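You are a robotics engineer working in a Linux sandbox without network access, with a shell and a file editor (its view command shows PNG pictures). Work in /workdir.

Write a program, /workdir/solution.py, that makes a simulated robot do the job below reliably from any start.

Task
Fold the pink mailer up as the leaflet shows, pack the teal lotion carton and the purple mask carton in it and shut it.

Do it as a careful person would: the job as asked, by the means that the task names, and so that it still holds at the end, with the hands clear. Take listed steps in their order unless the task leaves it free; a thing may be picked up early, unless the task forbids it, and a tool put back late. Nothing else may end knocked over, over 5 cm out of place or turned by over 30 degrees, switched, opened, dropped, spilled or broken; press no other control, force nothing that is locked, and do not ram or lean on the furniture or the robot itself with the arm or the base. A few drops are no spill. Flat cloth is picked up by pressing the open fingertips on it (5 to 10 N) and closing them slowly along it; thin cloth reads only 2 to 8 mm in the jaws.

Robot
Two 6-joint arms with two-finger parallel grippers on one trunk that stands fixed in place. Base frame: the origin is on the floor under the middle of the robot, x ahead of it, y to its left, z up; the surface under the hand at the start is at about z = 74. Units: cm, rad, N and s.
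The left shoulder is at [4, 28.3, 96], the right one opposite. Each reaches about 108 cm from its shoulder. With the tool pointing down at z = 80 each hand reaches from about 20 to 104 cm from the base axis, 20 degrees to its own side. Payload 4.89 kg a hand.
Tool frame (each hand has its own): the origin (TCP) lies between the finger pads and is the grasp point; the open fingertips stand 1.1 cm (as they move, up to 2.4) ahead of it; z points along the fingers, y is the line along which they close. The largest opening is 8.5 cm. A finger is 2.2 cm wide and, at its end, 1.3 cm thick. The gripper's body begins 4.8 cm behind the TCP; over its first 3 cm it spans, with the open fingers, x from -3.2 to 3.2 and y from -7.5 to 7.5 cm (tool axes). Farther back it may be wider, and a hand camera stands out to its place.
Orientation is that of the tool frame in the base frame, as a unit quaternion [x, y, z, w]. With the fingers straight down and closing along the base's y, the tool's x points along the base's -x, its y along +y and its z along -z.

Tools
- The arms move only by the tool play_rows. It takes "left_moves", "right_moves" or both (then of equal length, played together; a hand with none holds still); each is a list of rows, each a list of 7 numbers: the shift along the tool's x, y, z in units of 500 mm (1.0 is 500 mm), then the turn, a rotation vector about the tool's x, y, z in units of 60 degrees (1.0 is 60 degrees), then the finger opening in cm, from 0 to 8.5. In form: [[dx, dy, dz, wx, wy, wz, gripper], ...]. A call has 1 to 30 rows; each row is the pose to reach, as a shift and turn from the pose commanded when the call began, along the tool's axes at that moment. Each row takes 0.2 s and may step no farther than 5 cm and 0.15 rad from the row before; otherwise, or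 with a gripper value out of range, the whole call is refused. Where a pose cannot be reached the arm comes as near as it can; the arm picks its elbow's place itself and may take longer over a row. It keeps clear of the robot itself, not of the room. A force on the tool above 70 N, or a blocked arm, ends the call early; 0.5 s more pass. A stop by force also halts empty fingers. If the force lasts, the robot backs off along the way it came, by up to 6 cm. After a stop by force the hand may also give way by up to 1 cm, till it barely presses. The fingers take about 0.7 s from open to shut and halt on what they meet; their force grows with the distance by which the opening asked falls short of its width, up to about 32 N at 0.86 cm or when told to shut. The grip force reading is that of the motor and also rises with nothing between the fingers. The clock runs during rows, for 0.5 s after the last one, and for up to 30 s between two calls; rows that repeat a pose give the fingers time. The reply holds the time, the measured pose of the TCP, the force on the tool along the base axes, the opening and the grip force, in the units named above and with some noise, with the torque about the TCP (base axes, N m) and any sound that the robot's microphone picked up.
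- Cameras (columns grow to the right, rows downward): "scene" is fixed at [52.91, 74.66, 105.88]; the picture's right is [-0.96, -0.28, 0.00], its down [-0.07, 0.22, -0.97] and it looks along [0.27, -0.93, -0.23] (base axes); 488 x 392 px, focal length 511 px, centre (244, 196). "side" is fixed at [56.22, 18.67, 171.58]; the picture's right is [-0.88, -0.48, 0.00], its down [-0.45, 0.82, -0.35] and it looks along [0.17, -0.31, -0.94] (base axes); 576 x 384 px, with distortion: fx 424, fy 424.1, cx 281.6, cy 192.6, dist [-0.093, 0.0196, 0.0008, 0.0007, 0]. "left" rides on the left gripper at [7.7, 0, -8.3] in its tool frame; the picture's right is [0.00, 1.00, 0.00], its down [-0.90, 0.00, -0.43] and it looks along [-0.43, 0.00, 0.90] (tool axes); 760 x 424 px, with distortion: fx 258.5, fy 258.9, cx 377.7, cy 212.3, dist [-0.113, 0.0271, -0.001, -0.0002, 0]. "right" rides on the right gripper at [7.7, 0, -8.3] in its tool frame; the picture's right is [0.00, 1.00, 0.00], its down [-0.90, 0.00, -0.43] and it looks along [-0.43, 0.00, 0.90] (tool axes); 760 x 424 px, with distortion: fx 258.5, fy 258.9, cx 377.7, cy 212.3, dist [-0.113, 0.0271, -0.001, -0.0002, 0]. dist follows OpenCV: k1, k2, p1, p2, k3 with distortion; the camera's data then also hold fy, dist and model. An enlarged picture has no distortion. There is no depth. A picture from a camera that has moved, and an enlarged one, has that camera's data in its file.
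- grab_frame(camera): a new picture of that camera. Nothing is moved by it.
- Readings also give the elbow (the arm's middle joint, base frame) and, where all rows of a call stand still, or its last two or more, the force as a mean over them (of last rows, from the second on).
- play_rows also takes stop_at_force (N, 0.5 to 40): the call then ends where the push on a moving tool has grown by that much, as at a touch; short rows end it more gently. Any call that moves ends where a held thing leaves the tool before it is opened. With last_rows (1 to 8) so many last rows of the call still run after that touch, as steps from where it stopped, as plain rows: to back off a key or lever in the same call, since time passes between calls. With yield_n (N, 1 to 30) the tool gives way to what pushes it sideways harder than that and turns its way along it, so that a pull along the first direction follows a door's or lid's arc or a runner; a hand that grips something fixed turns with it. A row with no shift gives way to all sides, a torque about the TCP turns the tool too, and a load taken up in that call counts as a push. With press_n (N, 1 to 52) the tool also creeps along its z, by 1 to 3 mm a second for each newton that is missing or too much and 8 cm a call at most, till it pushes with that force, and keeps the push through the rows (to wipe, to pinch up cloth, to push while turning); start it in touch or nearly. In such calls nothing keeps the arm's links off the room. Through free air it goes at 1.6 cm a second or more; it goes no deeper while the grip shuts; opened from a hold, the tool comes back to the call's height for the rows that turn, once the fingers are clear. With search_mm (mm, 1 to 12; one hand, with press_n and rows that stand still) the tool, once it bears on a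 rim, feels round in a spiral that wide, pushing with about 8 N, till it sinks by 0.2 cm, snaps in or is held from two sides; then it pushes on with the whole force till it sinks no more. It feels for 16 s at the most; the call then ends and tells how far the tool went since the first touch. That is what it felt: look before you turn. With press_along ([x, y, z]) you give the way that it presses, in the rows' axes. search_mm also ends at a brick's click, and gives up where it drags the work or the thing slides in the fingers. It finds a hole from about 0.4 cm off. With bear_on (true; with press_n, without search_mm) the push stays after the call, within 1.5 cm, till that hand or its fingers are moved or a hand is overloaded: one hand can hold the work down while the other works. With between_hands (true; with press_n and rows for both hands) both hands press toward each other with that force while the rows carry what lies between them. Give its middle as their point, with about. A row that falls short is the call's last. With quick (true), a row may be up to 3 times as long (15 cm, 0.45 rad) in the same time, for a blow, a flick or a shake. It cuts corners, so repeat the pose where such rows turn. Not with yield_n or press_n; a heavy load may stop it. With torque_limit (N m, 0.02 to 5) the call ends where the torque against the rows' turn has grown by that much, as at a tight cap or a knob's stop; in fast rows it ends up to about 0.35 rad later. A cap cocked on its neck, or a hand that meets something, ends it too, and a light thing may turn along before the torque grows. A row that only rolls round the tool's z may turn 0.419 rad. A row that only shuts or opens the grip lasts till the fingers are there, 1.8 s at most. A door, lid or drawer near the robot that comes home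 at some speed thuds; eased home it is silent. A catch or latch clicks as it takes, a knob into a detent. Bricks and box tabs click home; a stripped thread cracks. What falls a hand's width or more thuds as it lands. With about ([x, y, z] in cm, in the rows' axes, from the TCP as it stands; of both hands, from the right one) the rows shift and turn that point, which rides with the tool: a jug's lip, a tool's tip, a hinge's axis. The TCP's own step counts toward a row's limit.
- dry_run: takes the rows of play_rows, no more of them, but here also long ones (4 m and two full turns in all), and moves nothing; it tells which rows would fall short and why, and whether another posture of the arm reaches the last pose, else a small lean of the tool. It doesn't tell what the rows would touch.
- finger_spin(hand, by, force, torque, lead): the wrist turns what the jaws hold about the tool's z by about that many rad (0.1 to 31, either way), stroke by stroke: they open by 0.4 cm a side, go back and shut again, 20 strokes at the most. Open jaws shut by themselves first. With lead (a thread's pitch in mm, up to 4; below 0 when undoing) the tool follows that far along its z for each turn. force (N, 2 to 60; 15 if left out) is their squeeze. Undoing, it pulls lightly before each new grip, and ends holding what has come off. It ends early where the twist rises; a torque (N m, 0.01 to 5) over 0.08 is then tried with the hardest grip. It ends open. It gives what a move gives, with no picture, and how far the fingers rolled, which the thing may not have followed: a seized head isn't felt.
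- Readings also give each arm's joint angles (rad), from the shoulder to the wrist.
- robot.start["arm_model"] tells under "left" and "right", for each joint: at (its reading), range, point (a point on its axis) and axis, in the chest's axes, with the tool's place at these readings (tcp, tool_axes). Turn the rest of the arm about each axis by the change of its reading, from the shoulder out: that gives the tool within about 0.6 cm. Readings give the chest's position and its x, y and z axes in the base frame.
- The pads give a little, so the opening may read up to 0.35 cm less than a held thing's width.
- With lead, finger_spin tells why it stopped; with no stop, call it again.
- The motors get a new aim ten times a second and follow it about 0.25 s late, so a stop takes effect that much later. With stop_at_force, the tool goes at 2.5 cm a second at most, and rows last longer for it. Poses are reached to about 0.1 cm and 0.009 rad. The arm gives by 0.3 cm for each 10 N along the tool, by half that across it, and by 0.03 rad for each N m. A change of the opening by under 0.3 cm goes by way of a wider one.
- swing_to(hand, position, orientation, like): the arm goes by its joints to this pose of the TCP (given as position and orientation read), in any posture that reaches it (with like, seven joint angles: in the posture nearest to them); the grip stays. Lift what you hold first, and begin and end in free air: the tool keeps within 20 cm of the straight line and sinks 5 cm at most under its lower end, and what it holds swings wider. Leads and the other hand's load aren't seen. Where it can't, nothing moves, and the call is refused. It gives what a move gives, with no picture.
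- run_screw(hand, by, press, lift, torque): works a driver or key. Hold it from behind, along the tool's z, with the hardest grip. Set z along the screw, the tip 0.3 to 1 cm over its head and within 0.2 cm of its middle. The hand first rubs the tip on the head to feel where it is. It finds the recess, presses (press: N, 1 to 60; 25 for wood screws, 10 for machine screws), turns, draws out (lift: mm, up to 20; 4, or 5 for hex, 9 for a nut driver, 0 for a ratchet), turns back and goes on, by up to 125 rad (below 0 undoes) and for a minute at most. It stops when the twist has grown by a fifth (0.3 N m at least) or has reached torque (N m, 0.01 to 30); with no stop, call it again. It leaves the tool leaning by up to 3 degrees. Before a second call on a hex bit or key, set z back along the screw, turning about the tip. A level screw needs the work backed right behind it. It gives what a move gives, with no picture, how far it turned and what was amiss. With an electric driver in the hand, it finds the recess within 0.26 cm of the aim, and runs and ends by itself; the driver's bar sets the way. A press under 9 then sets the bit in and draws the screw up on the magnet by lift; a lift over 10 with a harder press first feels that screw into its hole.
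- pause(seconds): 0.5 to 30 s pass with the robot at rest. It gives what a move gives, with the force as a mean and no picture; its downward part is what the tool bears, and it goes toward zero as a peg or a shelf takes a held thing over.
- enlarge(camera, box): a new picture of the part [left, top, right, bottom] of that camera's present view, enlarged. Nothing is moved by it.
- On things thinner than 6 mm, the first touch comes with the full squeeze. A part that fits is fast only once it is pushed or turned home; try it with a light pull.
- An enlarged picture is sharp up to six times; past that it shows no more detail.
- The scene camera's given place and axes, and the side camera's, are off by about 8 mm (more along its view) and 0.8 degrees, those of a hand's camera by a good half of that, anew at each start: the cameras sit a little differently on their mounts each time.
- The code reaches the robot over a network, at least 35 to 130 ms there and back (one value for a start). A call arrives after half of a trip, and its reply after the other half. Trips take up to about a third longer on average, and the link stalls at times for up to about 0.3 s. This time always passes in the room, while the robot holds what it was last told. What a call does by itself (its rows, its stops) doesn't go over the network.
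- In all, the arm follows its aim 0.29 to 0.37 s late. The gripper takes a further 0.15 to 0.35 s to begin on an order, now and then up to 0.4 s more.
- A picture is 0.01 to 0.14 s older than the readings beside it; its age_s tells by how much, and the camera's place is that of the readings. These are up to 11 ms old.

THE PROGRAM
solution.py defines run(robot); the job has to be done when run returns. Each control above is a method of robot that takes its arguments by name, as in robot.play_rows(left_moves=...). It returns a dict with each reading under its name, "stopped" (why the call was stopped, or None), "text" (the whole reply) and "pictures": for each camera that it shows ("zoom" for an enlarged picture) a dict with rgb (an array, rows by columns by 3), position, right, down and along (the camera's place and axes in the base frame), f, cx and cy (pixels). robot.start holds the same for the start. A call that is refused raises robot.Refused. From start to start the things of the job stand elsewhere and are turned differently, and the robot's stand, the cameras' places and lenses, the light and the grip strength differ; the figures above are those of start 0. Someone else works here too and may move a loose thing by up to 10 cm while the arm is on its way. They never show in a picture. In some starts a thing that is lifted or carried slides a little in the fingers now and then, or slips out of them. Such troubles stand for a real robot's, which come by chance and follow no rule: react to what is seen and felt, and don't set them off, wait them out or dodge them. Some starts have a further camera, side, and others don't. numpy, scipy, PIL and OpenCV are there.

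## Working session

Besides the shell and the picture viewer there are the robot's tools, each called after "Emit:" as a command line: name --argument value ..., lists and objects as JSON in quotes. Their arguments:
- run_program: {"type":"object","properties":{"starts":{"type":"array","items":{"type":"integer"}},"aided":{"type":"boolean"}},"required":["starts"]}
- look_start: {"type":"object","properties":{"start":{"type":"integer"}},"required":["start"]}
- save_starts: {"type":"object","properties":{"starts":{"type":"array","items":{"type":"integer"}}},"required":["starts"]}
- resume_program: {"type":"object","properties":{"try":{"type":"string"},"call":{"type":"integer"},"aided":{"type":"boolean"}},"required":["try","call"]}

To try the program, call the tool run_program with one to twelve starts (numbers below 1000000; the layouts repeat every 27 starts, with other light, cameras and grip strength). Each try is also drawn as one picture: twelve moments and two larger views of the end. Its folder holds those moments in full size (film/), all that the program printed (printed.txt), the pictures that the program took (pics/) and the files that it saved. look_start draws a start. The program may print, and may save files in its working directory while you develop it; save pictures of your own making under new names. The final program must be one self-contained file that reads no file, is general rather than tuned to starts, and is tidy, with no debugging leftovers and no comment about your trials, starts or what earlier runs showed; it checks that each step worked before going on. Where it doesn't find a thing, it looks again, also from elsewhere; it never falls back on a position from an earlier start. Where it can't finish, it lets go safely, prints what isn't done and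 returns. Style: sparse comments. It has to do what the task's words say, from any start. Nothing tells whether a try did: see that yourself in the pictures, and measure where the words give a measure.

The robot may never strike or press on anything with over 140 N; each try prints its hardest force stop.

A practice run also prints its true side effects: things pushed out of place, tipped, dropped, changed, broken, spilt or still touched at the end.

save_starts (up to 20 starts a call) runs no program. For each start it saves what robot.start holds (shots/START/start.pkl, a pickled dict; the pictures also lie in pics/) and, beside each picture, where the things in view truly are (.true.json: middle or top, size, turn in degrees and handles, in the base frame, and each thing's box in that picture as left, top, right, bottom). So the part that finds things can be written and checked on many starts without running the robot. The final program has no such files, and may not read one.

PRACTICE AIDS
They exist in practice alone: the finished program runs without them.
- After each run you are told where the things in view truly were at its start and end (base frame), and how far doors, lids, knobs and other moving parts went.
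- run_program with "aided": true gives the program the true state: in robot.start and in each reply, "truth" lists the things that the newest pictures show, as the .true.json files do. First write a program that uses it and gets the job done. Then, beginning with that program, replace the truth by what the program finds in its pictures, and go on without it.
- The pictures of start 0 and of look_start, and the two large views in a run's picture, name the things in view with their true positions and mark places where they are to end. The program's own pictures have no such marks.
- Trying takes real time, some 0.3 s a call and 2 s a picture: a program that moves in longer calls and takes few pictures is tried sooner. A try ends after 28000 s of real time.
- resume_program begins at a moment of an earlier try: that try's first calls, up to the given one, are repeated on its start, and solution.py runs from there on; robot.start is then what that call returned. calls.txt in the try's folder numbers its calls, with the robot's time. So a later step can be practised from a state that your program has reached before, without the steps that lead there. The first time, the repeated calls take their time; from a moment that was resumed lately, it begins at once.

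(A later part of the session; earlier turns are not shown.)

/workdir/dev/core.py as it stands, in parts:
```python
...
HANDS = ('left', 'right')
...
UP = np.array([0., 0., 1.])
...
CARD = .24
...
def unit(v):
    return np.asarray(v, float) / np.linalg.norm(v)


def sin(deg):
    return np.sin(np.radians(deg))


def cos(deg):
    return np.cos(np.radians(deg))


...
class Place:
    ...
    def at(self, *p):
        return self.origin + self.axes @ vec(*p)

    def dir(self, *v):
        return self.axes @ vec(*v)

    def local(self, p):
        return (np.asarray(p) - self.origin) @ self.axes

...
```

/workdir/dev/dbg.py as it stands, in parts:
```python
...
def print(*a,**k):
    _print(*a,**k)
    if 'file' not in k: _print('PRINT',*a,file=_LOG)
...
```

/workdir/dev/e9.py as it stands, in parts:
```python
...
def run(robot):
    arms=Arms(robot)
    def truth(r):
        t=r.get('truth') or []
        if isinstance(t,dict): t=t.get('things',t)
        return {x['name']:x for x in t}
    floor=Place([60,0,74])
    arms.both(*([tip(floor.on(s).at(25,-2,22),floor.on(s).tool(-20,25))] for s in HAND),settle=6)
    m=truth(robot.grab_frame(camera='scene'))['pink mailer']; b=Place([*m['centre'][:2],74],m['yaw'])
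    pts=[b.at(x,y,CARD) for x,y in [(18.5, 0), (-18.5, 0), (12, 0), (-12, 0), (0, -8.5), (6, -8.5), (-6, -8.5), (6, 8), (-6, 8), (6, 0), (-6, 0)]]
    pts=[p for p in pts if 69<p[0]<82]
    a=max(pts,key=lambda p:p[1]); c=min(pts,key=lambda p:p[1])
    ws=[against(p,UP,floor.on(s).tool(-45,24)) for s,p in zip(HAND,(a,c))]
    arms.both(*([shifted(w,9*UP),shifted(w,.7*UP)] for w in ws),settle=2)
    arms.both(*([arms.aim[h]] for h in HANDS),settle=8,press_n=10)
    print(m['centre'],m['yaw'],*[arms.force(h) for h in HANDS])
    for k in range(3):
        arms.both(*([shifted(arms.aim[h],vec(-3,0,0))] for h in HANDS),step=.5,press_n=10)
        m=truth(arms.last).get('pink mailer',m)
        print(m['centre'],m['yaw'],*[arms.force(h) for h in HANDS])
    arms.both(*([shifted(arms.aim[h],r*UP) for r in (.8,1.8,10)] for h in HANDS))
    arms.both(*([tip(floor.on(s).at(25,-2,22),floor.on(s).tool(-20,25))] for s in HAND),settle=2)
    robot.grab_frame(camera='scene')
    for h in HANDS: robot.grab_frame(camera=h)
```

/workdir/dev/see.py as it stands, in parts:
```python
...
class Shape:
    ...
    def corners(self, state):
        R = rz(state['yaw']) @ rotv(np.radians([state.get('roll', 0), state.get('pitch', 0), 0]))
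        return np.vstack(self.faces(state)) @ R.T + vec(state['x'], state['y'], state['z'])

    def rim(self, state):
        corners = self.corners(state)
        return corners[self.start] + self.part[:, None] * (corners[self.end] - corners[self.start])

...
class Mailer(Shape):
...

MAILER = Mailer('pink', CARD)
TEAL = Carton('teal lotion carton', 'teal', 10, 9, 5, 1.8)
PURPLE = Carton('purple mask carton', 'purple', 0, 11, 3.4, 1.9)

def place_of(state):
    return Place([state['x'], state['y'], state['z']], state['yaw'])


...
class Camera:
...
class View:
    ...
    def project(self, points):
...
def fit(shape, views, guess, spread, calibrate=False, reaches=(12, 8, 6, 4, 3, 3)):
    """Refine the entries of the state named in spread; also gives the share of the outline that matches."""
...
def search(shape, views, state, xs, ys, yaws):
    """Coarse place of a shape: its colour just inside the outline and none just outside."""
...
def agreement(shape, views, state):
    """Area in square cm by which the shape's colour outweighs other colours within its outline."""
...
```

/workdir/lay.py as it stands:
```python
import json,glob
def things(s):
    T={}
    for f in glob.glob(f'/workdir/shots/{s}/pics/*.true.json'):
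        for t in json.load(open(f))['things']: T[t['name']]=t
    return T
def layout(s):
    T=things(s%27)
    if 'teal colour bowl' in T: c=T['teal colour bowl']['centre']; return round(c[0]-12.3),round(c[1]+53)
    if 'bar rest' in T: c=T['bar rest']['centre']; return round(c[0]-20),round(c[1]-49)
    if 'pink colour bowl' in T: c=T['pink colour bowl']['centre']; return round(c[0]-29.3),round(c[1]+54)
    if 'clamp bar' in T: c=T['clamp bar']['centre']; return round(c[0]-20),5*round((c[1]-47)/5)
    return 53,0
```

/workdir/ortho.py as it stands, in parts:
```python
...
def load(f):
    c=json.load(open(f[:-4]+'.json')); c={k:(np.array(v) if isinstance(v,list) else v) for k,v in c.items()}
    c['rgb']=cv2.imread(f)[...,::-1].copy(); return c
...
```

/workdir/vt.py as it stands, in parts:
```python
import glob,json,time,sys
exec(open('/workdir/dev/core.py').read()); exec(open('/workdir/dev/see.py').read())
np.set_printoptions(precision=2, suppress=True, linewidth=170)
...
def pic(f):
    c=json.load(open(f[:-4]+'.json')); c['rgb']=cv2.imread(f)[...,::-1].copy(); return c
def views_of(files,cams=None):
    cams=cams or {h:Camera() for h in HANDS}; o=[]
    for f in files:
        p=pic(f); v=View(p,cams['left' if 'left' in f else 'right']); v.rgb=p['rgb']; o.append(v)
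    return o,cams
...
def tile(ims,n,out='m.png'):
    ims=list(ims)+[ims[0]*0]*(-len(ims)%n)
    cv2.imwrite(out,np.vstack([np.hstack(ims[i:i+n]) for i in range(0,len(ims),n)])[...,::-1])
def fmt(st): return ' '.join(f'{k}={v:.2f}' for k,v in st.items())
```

View /workdir/m.png

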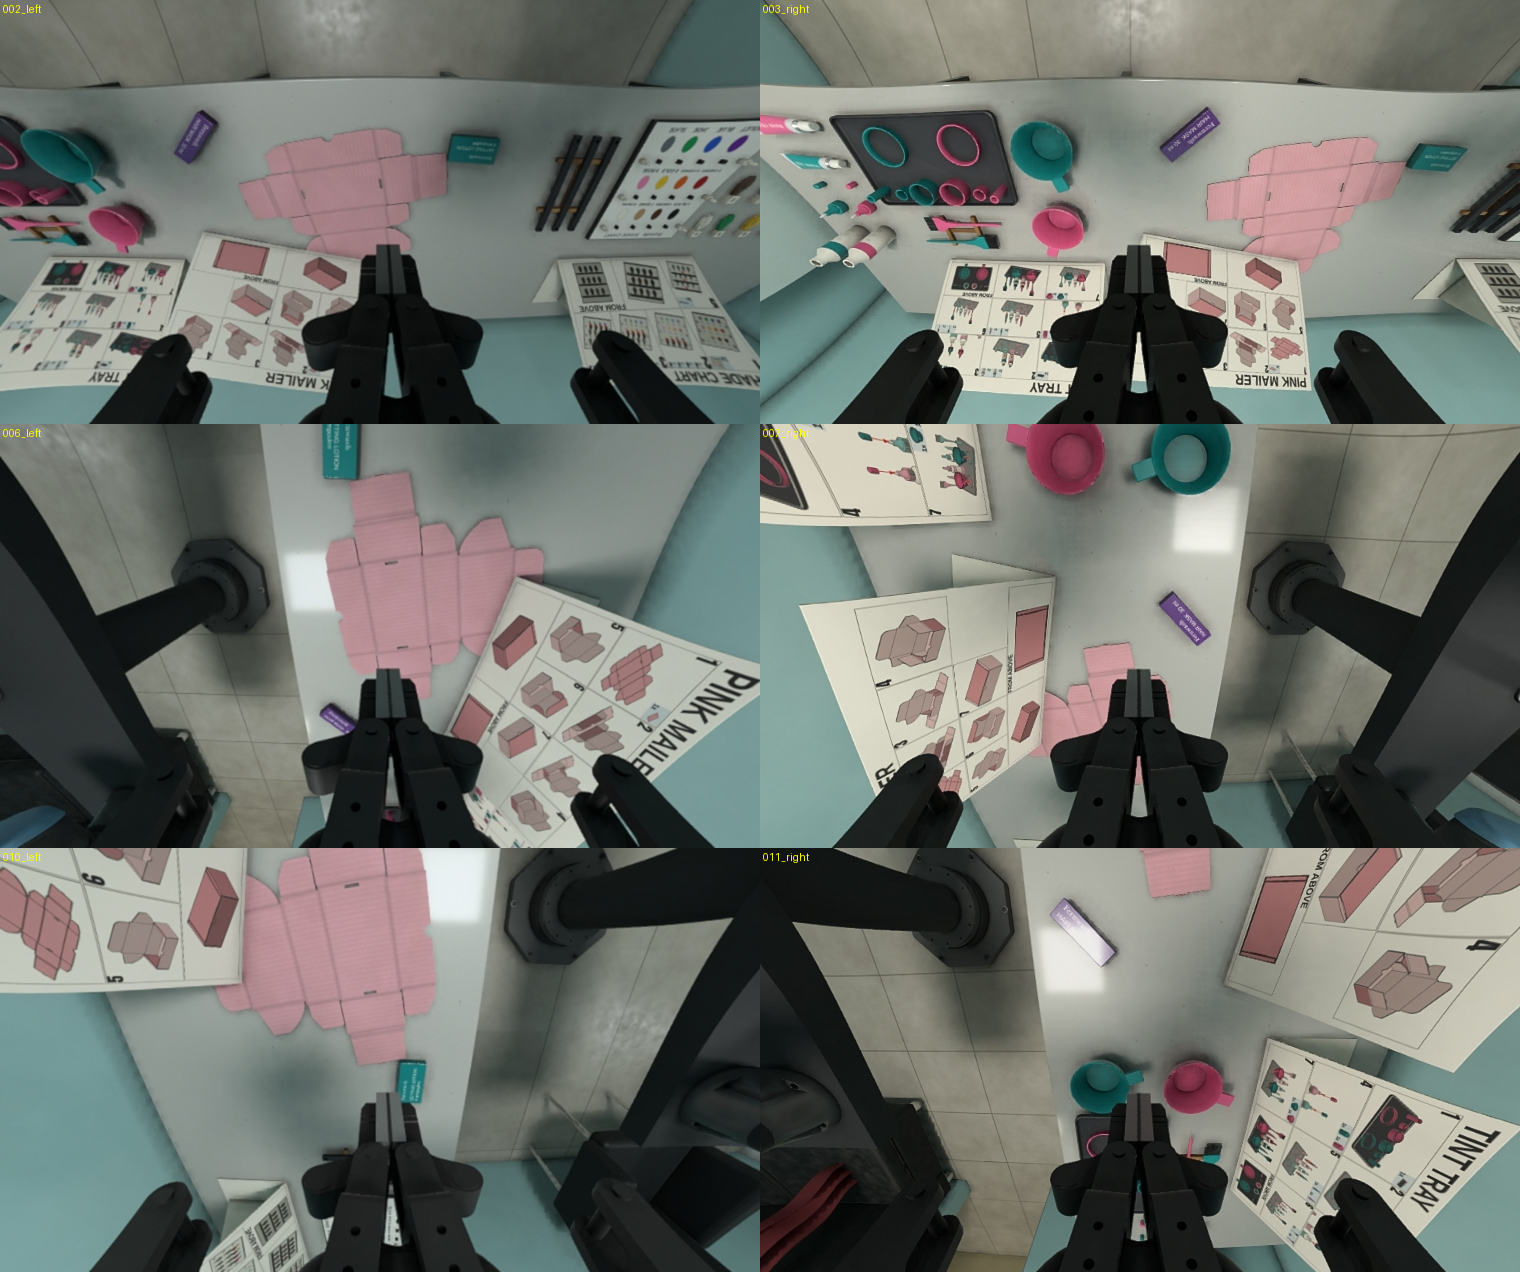

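```bash
cd /workdir && cat > t6.py <<'P'
exec(open('vt.py').read())
import pickle
from scipy.optimize import least_squares
P='runs/034_start17/pics/'
fs=[P+f+'.png' for f in ('002_left','003_right','006_left','007_right','010_left','011_right')]
views,cams=views_of(fs)
d=pickle.load(open('runs/034_start17/job1.pkl','rb'))
for h in HANDS: cams[h].mount=d['cams'][h][0]
obs={'br':[(0,205,233),(1,382,234),(3,295,152),(5,465,134)],'bl':[(1,543,259),(2,517,152),(4,243,136)],'tr':[(3,40,181),(5,693,224)]}
C={}
for k,o in obs.items():
    r=least_squares(lambda p:np.concatenate([views[i].project(p[None])[0]-(u,v) for i,u,v in o]),[90,0,80]); C[k]=r.x; print(k,r.x,np.abs(r.fun).max())
ex=unit(C['br']-C['bl']); ez=C['tr']-C['br']; print(np.linalg.norm(C['br']-C['bl']),np.linalg.norm(ez),unit(ez)@ex,np.degrees(np.arcsin(unit(ez)[2])),np.degrees(np.arctan2(ex[1],ex[0])))
ez=unit(ez-ex*(ez@ex)); O=(C['br']+C['bl'])/2; print(O)
ims=[]
for i in (2,3):
    xs=np.arange(-22,22,1/18); ys=np.arange(34,-2,-1/18); X,Y=np.meshgrid(xs,ys)
    u=views[i].project(O+X[...,None]*ex+Y[...,None]*ez).astype(np.float32)
    im=cv2.remap(views[i].rgb,u,None,cv2.INTER_CUBIC); o=im.copy()
    for x in range(-22,22,2):
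        cv2.line(o,((x+22)*18,0),((x+22)*18,999),(0,0,255),1); cv2.putText(im,str(x),((x+22)*18+1,10),0,.35,(255,0,0),1)
    for y in range(-2,34,2):
        cv2.line(o,(0,(34-y)*18),(999,(34-y)*18),(0,0,255),1); cv2.putText(im,str(y),(1,(34-y)*18-1),0,.35,(255,0,0),1)
    ims.append(cv2.addWeighted(im,.8,o,.2,0))
tile(ims,2)
P
python3 t6.py
```

```text
br [ 90.79 -20.45  74.2 ] 1.6616605982731585
bl [99.1  20.64 75.49] 2.626708166990568
tr [104.66 -23.82 100.64] 0.7126830590354984
41.944779983127034 30.04280840380353 -0.008570223489745128 61.64774188441379 -101.43401258735861
[94.95  0.1  74.85]
```

View /workdir/m.png

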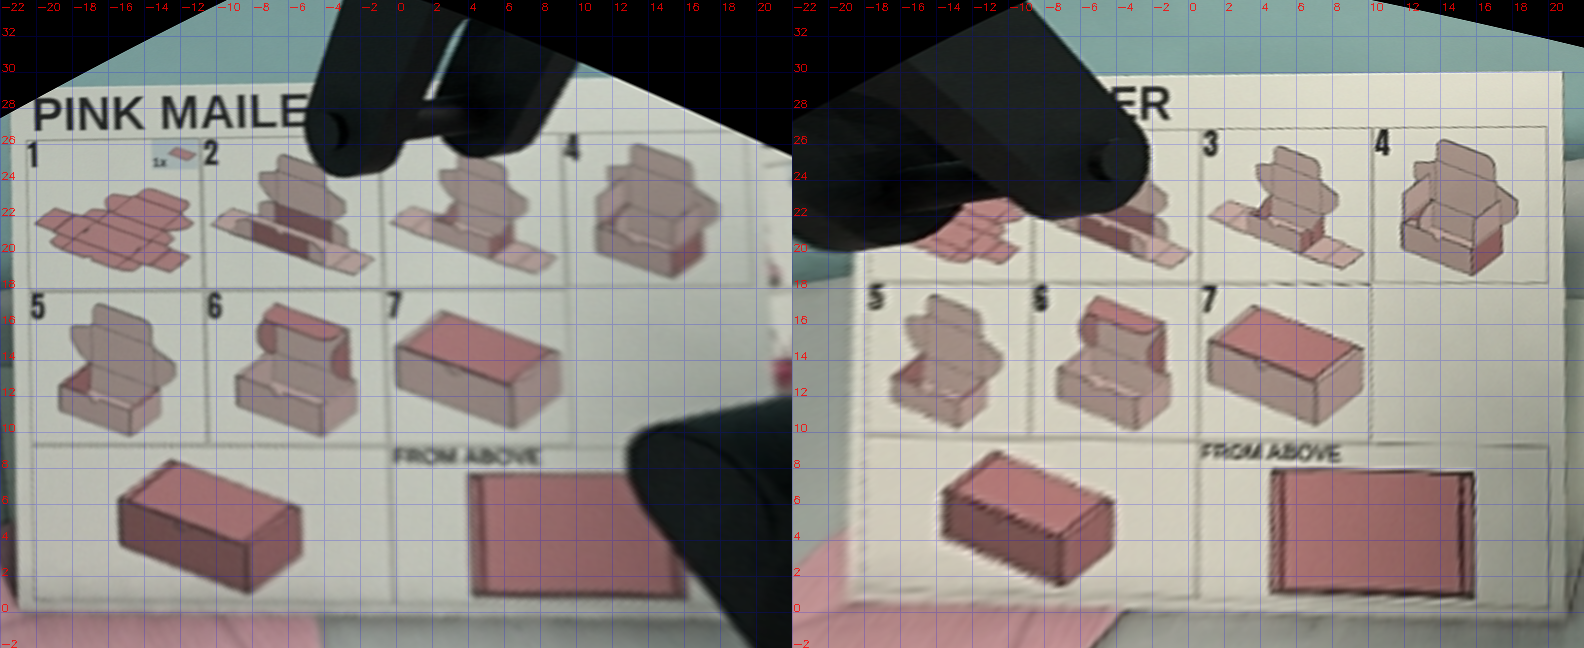

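```bash
cd /workdir && python3 - <<'P'
import re
s=open('dev/see.py').read()
s=s.replace('''MAILER = Mailer('pink', CARD)
''','''class Leaflet(Shape):
    """The three largest drawings on the sloping board; its origin is the middle of the lower edge."""
    width, depth, slope = 42, 18, 60
    drawings = ([(4.3, 1), (15.7, 1), (15.7, 7.8), (4.3, 7.8)],
                [(-15.3, 6.4), (-12.3, 8.5), (-5.2, 5.8), (-5.2, 3.2), (-8.1, 1.1), (-15.3, 3.8)],
                [(.2, 14.6), (2.8, 16.7), (9.2, 14.5), (9.2, 12.2), (6.6, 10.2), (.2, 12.6)])

    def faces(self, state):
        slope = state.get('slope', self.slope)
        return [np.array(outline) @ [[1, 0, 0], [0, cos(slope), sin(slope)]] for outline in self.drawings]


MAILER, LEAFLET = Mailer('pink', CARD), Leaflet('pink')
''')
open('dev/see.py','w').write(s)
P
cat > t7.py <<'P'
exec(open('vt.py').read())
import pickle
ims=[]
for s in (2,13,17,23):
    fs=sorted(glob.glob(f'runs/031_start{s}/pics/0*_[lr]*.png'))[2:]
    views,cams=views_of(fs)
    g=search(MAILER,views,{'x':78,'y':0,'z':74,'yaw':0},np.arange(52,102,2.5),np.arange(-40,41,2.5),np.arange(0,360,10))
    m,q=fit(MAILER,views,g,{'x':9,'y':9,'yaw':20},calibrate=True)
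    t=time.time()
    g=search(LEAFLET,views,{'x':98,'y':0,'z':74,'yaw':-90},np.arange(80,116,1.5),np.arange(-45,46,1.5),np.arange(-135,-44,5))
    l,q=fit(LEAFLET,views,{**g,'slope':60},{'x':9,'y':9,'yaw':20,'z':1,'slope':5}); print(s,fmt(g),'|',fmt(l),q,agreement(LEAFLET,views,l),time.time()-t)
    F=place_of(l)
    for i in ((0,2,3) if s in(13,17) else ()):
        xs=np.arange(-22,22,1/12); ys=np.arange(31,-2,-1/12); X,Y=np.meshgrid(xs,ys)
        ex,ez=F.dir(1,0,0),F.dir(0,cos(l['slope']),sin(l['slope']))
        u=views[i].project(F.origin+X[...,None]*ex+Y[...,None]*ez).astype(np.float32)
        im=cv2.remap(views[i].rgb,u,None,cv2.INTER_CUBIC)
        for d in list(LEAFLET.drawings)+[[(-21,0),(21,0),(21,29.7),(-21,29.7)]]:
            cv2.polylines(im,[np.int32([((x+22)*12,(31-y)*12) for x,y in d])],True,(0,0,255),1)
        ims.append(im)
tile(ims,3)
P
python3 t7.py
```

```text
2 x=108.50 y=-13.50 z=74.00 yaw=-95.00 | x=107.75 y=-13.73 z=74.45 yaw=-93.62 slope=61.54 0.9011703511053316 785.4320548599549 2.771461248397827
13 x=98.00 y=10.50 z=74.00 yaw=-90.00 | x=97.21 y=9.88 z=74.45 yaw=-89.99 slope=60.30 0.8649885583524027 644.5050844278879 2.8173675537109375
17 x=95.00 y=0.00 z=74.00 yaw=-105.00 | x=95.19 y=-0.27 z=74.40 yaw=-102.57 slope=60.67 0.8850056369785795 727.6983504773209 1.8959145545959473
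23 x=102.50 y=7.50 z=74.00 yaw=-90.00 | x=101.97 y=7.99 z=74.36 yaw=-90.23 slope=61.35 0.7808716707021792 644.7750496338513 1.9672110080718994
```

View /workdir/m.png

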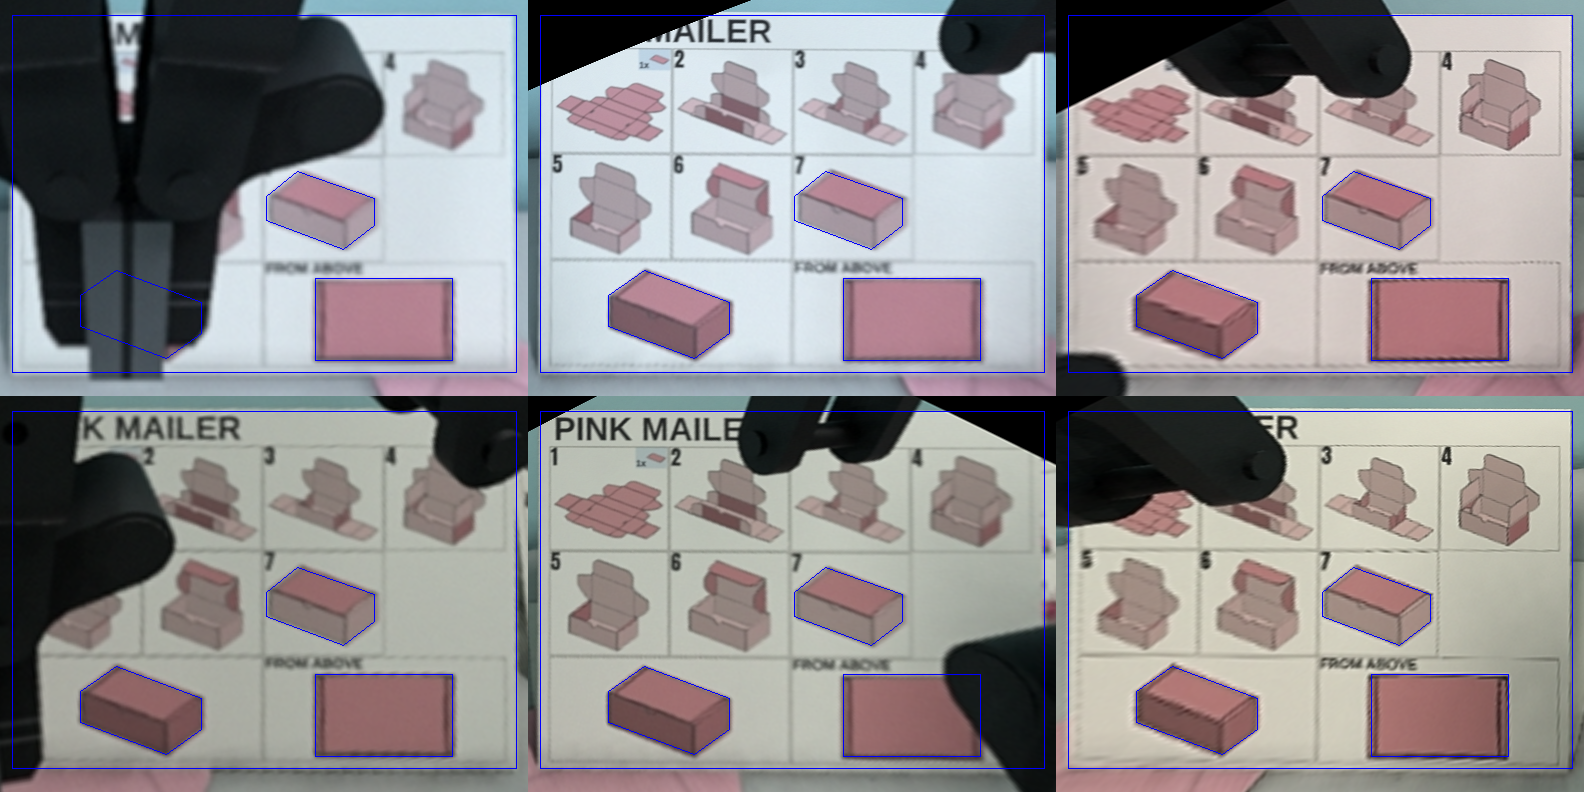

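```bash
cd /workdir && python3 - <<'P'
s=open('dev/see.py').read()
s=s.replace('''    width, depth, slope = 42, 18, 60
''','''    width, depth, slope = 42, 18, 61
''').replace('''        slope = state.get('slope', self.slope)
        return [np.array(outline) @ [[1, 0, 0], [0, cos(slope), sin(slope)]] for outline in self.drawings]
''','''        return [np.array(outline) @ [[1, 0, 0], [0, cos(self.slope), sin(self.slope)]] + .4 * UP for outline in self.drawings]
''')
open('dev/see.py','w').write(s)
P
cat > t8.py <<'P'
exec(open('vt.py').read())
import os,pickle
out={}; ims=[]
for s in range(27):
    views=[]
    for c in ('scene','side','left','right'):
        f=f'shots/{s}/pics/000_{c}.png'
        if os.path.exists(f): views.append(View(pic(f),Camera()))
    g=search(LEAFLET,views,{'x':98,'y':0,'z':74,'yaw':-90},np.arange(80,116,1.5),np.arange(-45,46,1.5),np.arange(-135,-44,5))
    l,q=fit(LEAFLET,views,g,{'x':9,'y':9,'yaw':20},calibrate=True)
    m=things(s)['pink mailer']; st={'x':m['centre'][0],'y':m['centre'][1],'z':74,'yaw':m['yaw']}
    P=place_of(l).local(MAILER.rim(st)); P=P[np.abs(P[:,0])<21]; U=P[P[:,1]>0]
    print(s,layout(s),fmt(l),round(q,2),'depth %.1f'%P[:,1].max(),('u %.0f..%.0f'%(U[:,0].min(),U[:,0].max())) if len(U) else ''); out[s]=l
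    im=np.full((300,210,3),255,np.uint8); px=lambda p:np.int32(np.c_[(35-(p[:,1]-l['y']))*3,(130-p[:,0])*3])
    for f in MAILER.faces({}): cv2.polylines(im,[px(np.array([place_of(st).at(*p) for p in f]))],True,(255,0,120),1)
    cv2.polylines(im,[px(np.array([place_of(l).at(*p) for p in ((-21,0,0),(21,0,0),(21,16,0),(-21,16,0))]))],True,(0,0,0),1)
    cv2.line(im,(0,(130-layout(s)[0])*3),(999,(130-layout(s)[0])*3),(0,0,255))
    for n,c in (('teal lotion carton',TEAL),('purple mask carton',PURPLE)):
        t=things(s).get(n)
        if t: cv2.polylines(im,[px(c.corners({'x':t['centre'][0],'y':t['centre'][1],'z':74,'yaw':t['yaw']})[:4])],True,(0,128,128),1)
    cv2.putText(im,str(s),(3,15),0,.5,(0,0,0),1); ims.append(im[:260])
tile(ims,7); pickle.dump(out,open('leaflets.pkl','wb'))
P
python3 t8.py
```

```text
0 (58, 0) x=99.75 y=-0.31 z=74.00 yaw=-88.92 0.93 depth 3.8 u -9..8
1 (58, 0) x=102.34 y=-8.12 z=74.00 yaw=-103.81 0.95 depth -7.0 
2 (63, 0) x=108.18 y=-13.93 z=74.00 yaw=-93.72 0.93 depth -7.0 
3 (63, 10) x=111.15 y=12.39 z=74.00 yaw=-87.79 1.02 depth -10.4 
4 (53, 0) x=92.77 y=-15.61 z=74.00 yaw=-88.26 0.89 depth 2.3 u -9..-4
5 (53, 0) x=98.60 y=-11.10 z=74.00 yaw=-88.87 1.0 depth -9.3 
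6 (53, -5) x=93.39 y=2.69 z=74.00 yaw=-78.88 0.99 depth 1.7 u 4..12
7 (58, 10) x=105.37 y=10.77 z=74.00 yaw=-94.45 0.98 depth -9.1 
8 (53, 5) x=100.47 y=2.04 z=74.00 yaw=-87.98 0.99 depth -4.9 
9 (53, 0) x=101.91 y=11.60 z=74.00 yaw=-90.80 1.0 depth -7.2 
10 (58, 0) x=104.33 y=5.27 z=74.00 yaw=-83.99 0.97 depth -1.2 
11 (53, 0) x=100.49 y=-0.58 z=74.00 yaw=-89.97 0.92 depth -7.4 
12 (68, -5) x=113.31 y=-1.68 z=74.00 yaw=-81.28 0.95 depth -11.5 
13 (53, 10) x=97.39 y=10.04 z=74.00 yaw=-89.29 0.97 depth 4.9 u 9..21
14 (63, 15) x=98.88 y=12.34 z=74.00 yaw=-98.33 0.96 depth 3.7 u -3..7
15 (53, 10) x=100.55 y=6.36 z=74.00 yaw=-94.07 0.98 depth -15.1 
16 (58, 0) x=104.91 y=1.46 z=74.00 yaw=-84.68 0.97 depth -4.6 
17 (58, 15) x=95.95 y=-0.28 z=74.00 yaw=-102.87 0.92 depth 7.0 u -21..-5
18 (53, 5) x=99.42 y=-2.97 z=74.00 yaw=-87.37 0.95 depth 1.5 u 13..18
19 (58, 10) x=106.90 y=6.32 z=74.00 yaw=-92.12 0.89 depth -4.6 
20 (58, 10) x=101.16 y=17.95 z=74.00 yaw=-78.02 0.94 depth -11.6 
21 (58, 0) x=101.08 y=-9.56 z=74.00 yaw=-103.44 0.67 depth 0.8 u -4..14
22 (53, 0) x=95.31 y=-0.68 z=74.00 yaw=-98.92 0.94 depth 6.1 u -17..5
23 (53, 10) x=101.31 y=7.87 z=74.00 yaw=-89.61 0.92 depth 1.8 u -9..4
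24 (53, 10) x=98.84 y=-0.50 z=74.00 yaw=-98.12 0.93 depth -9.3 
25 (53, -5) x=101.98 y=-1.47 z=74.00 yaw=-87.61 1.0 depth -2.9 
26 (58, -5) x=107.06 y=-8.87 z=74.00 yaw=-88.35 0.92 depth -4.1 
```

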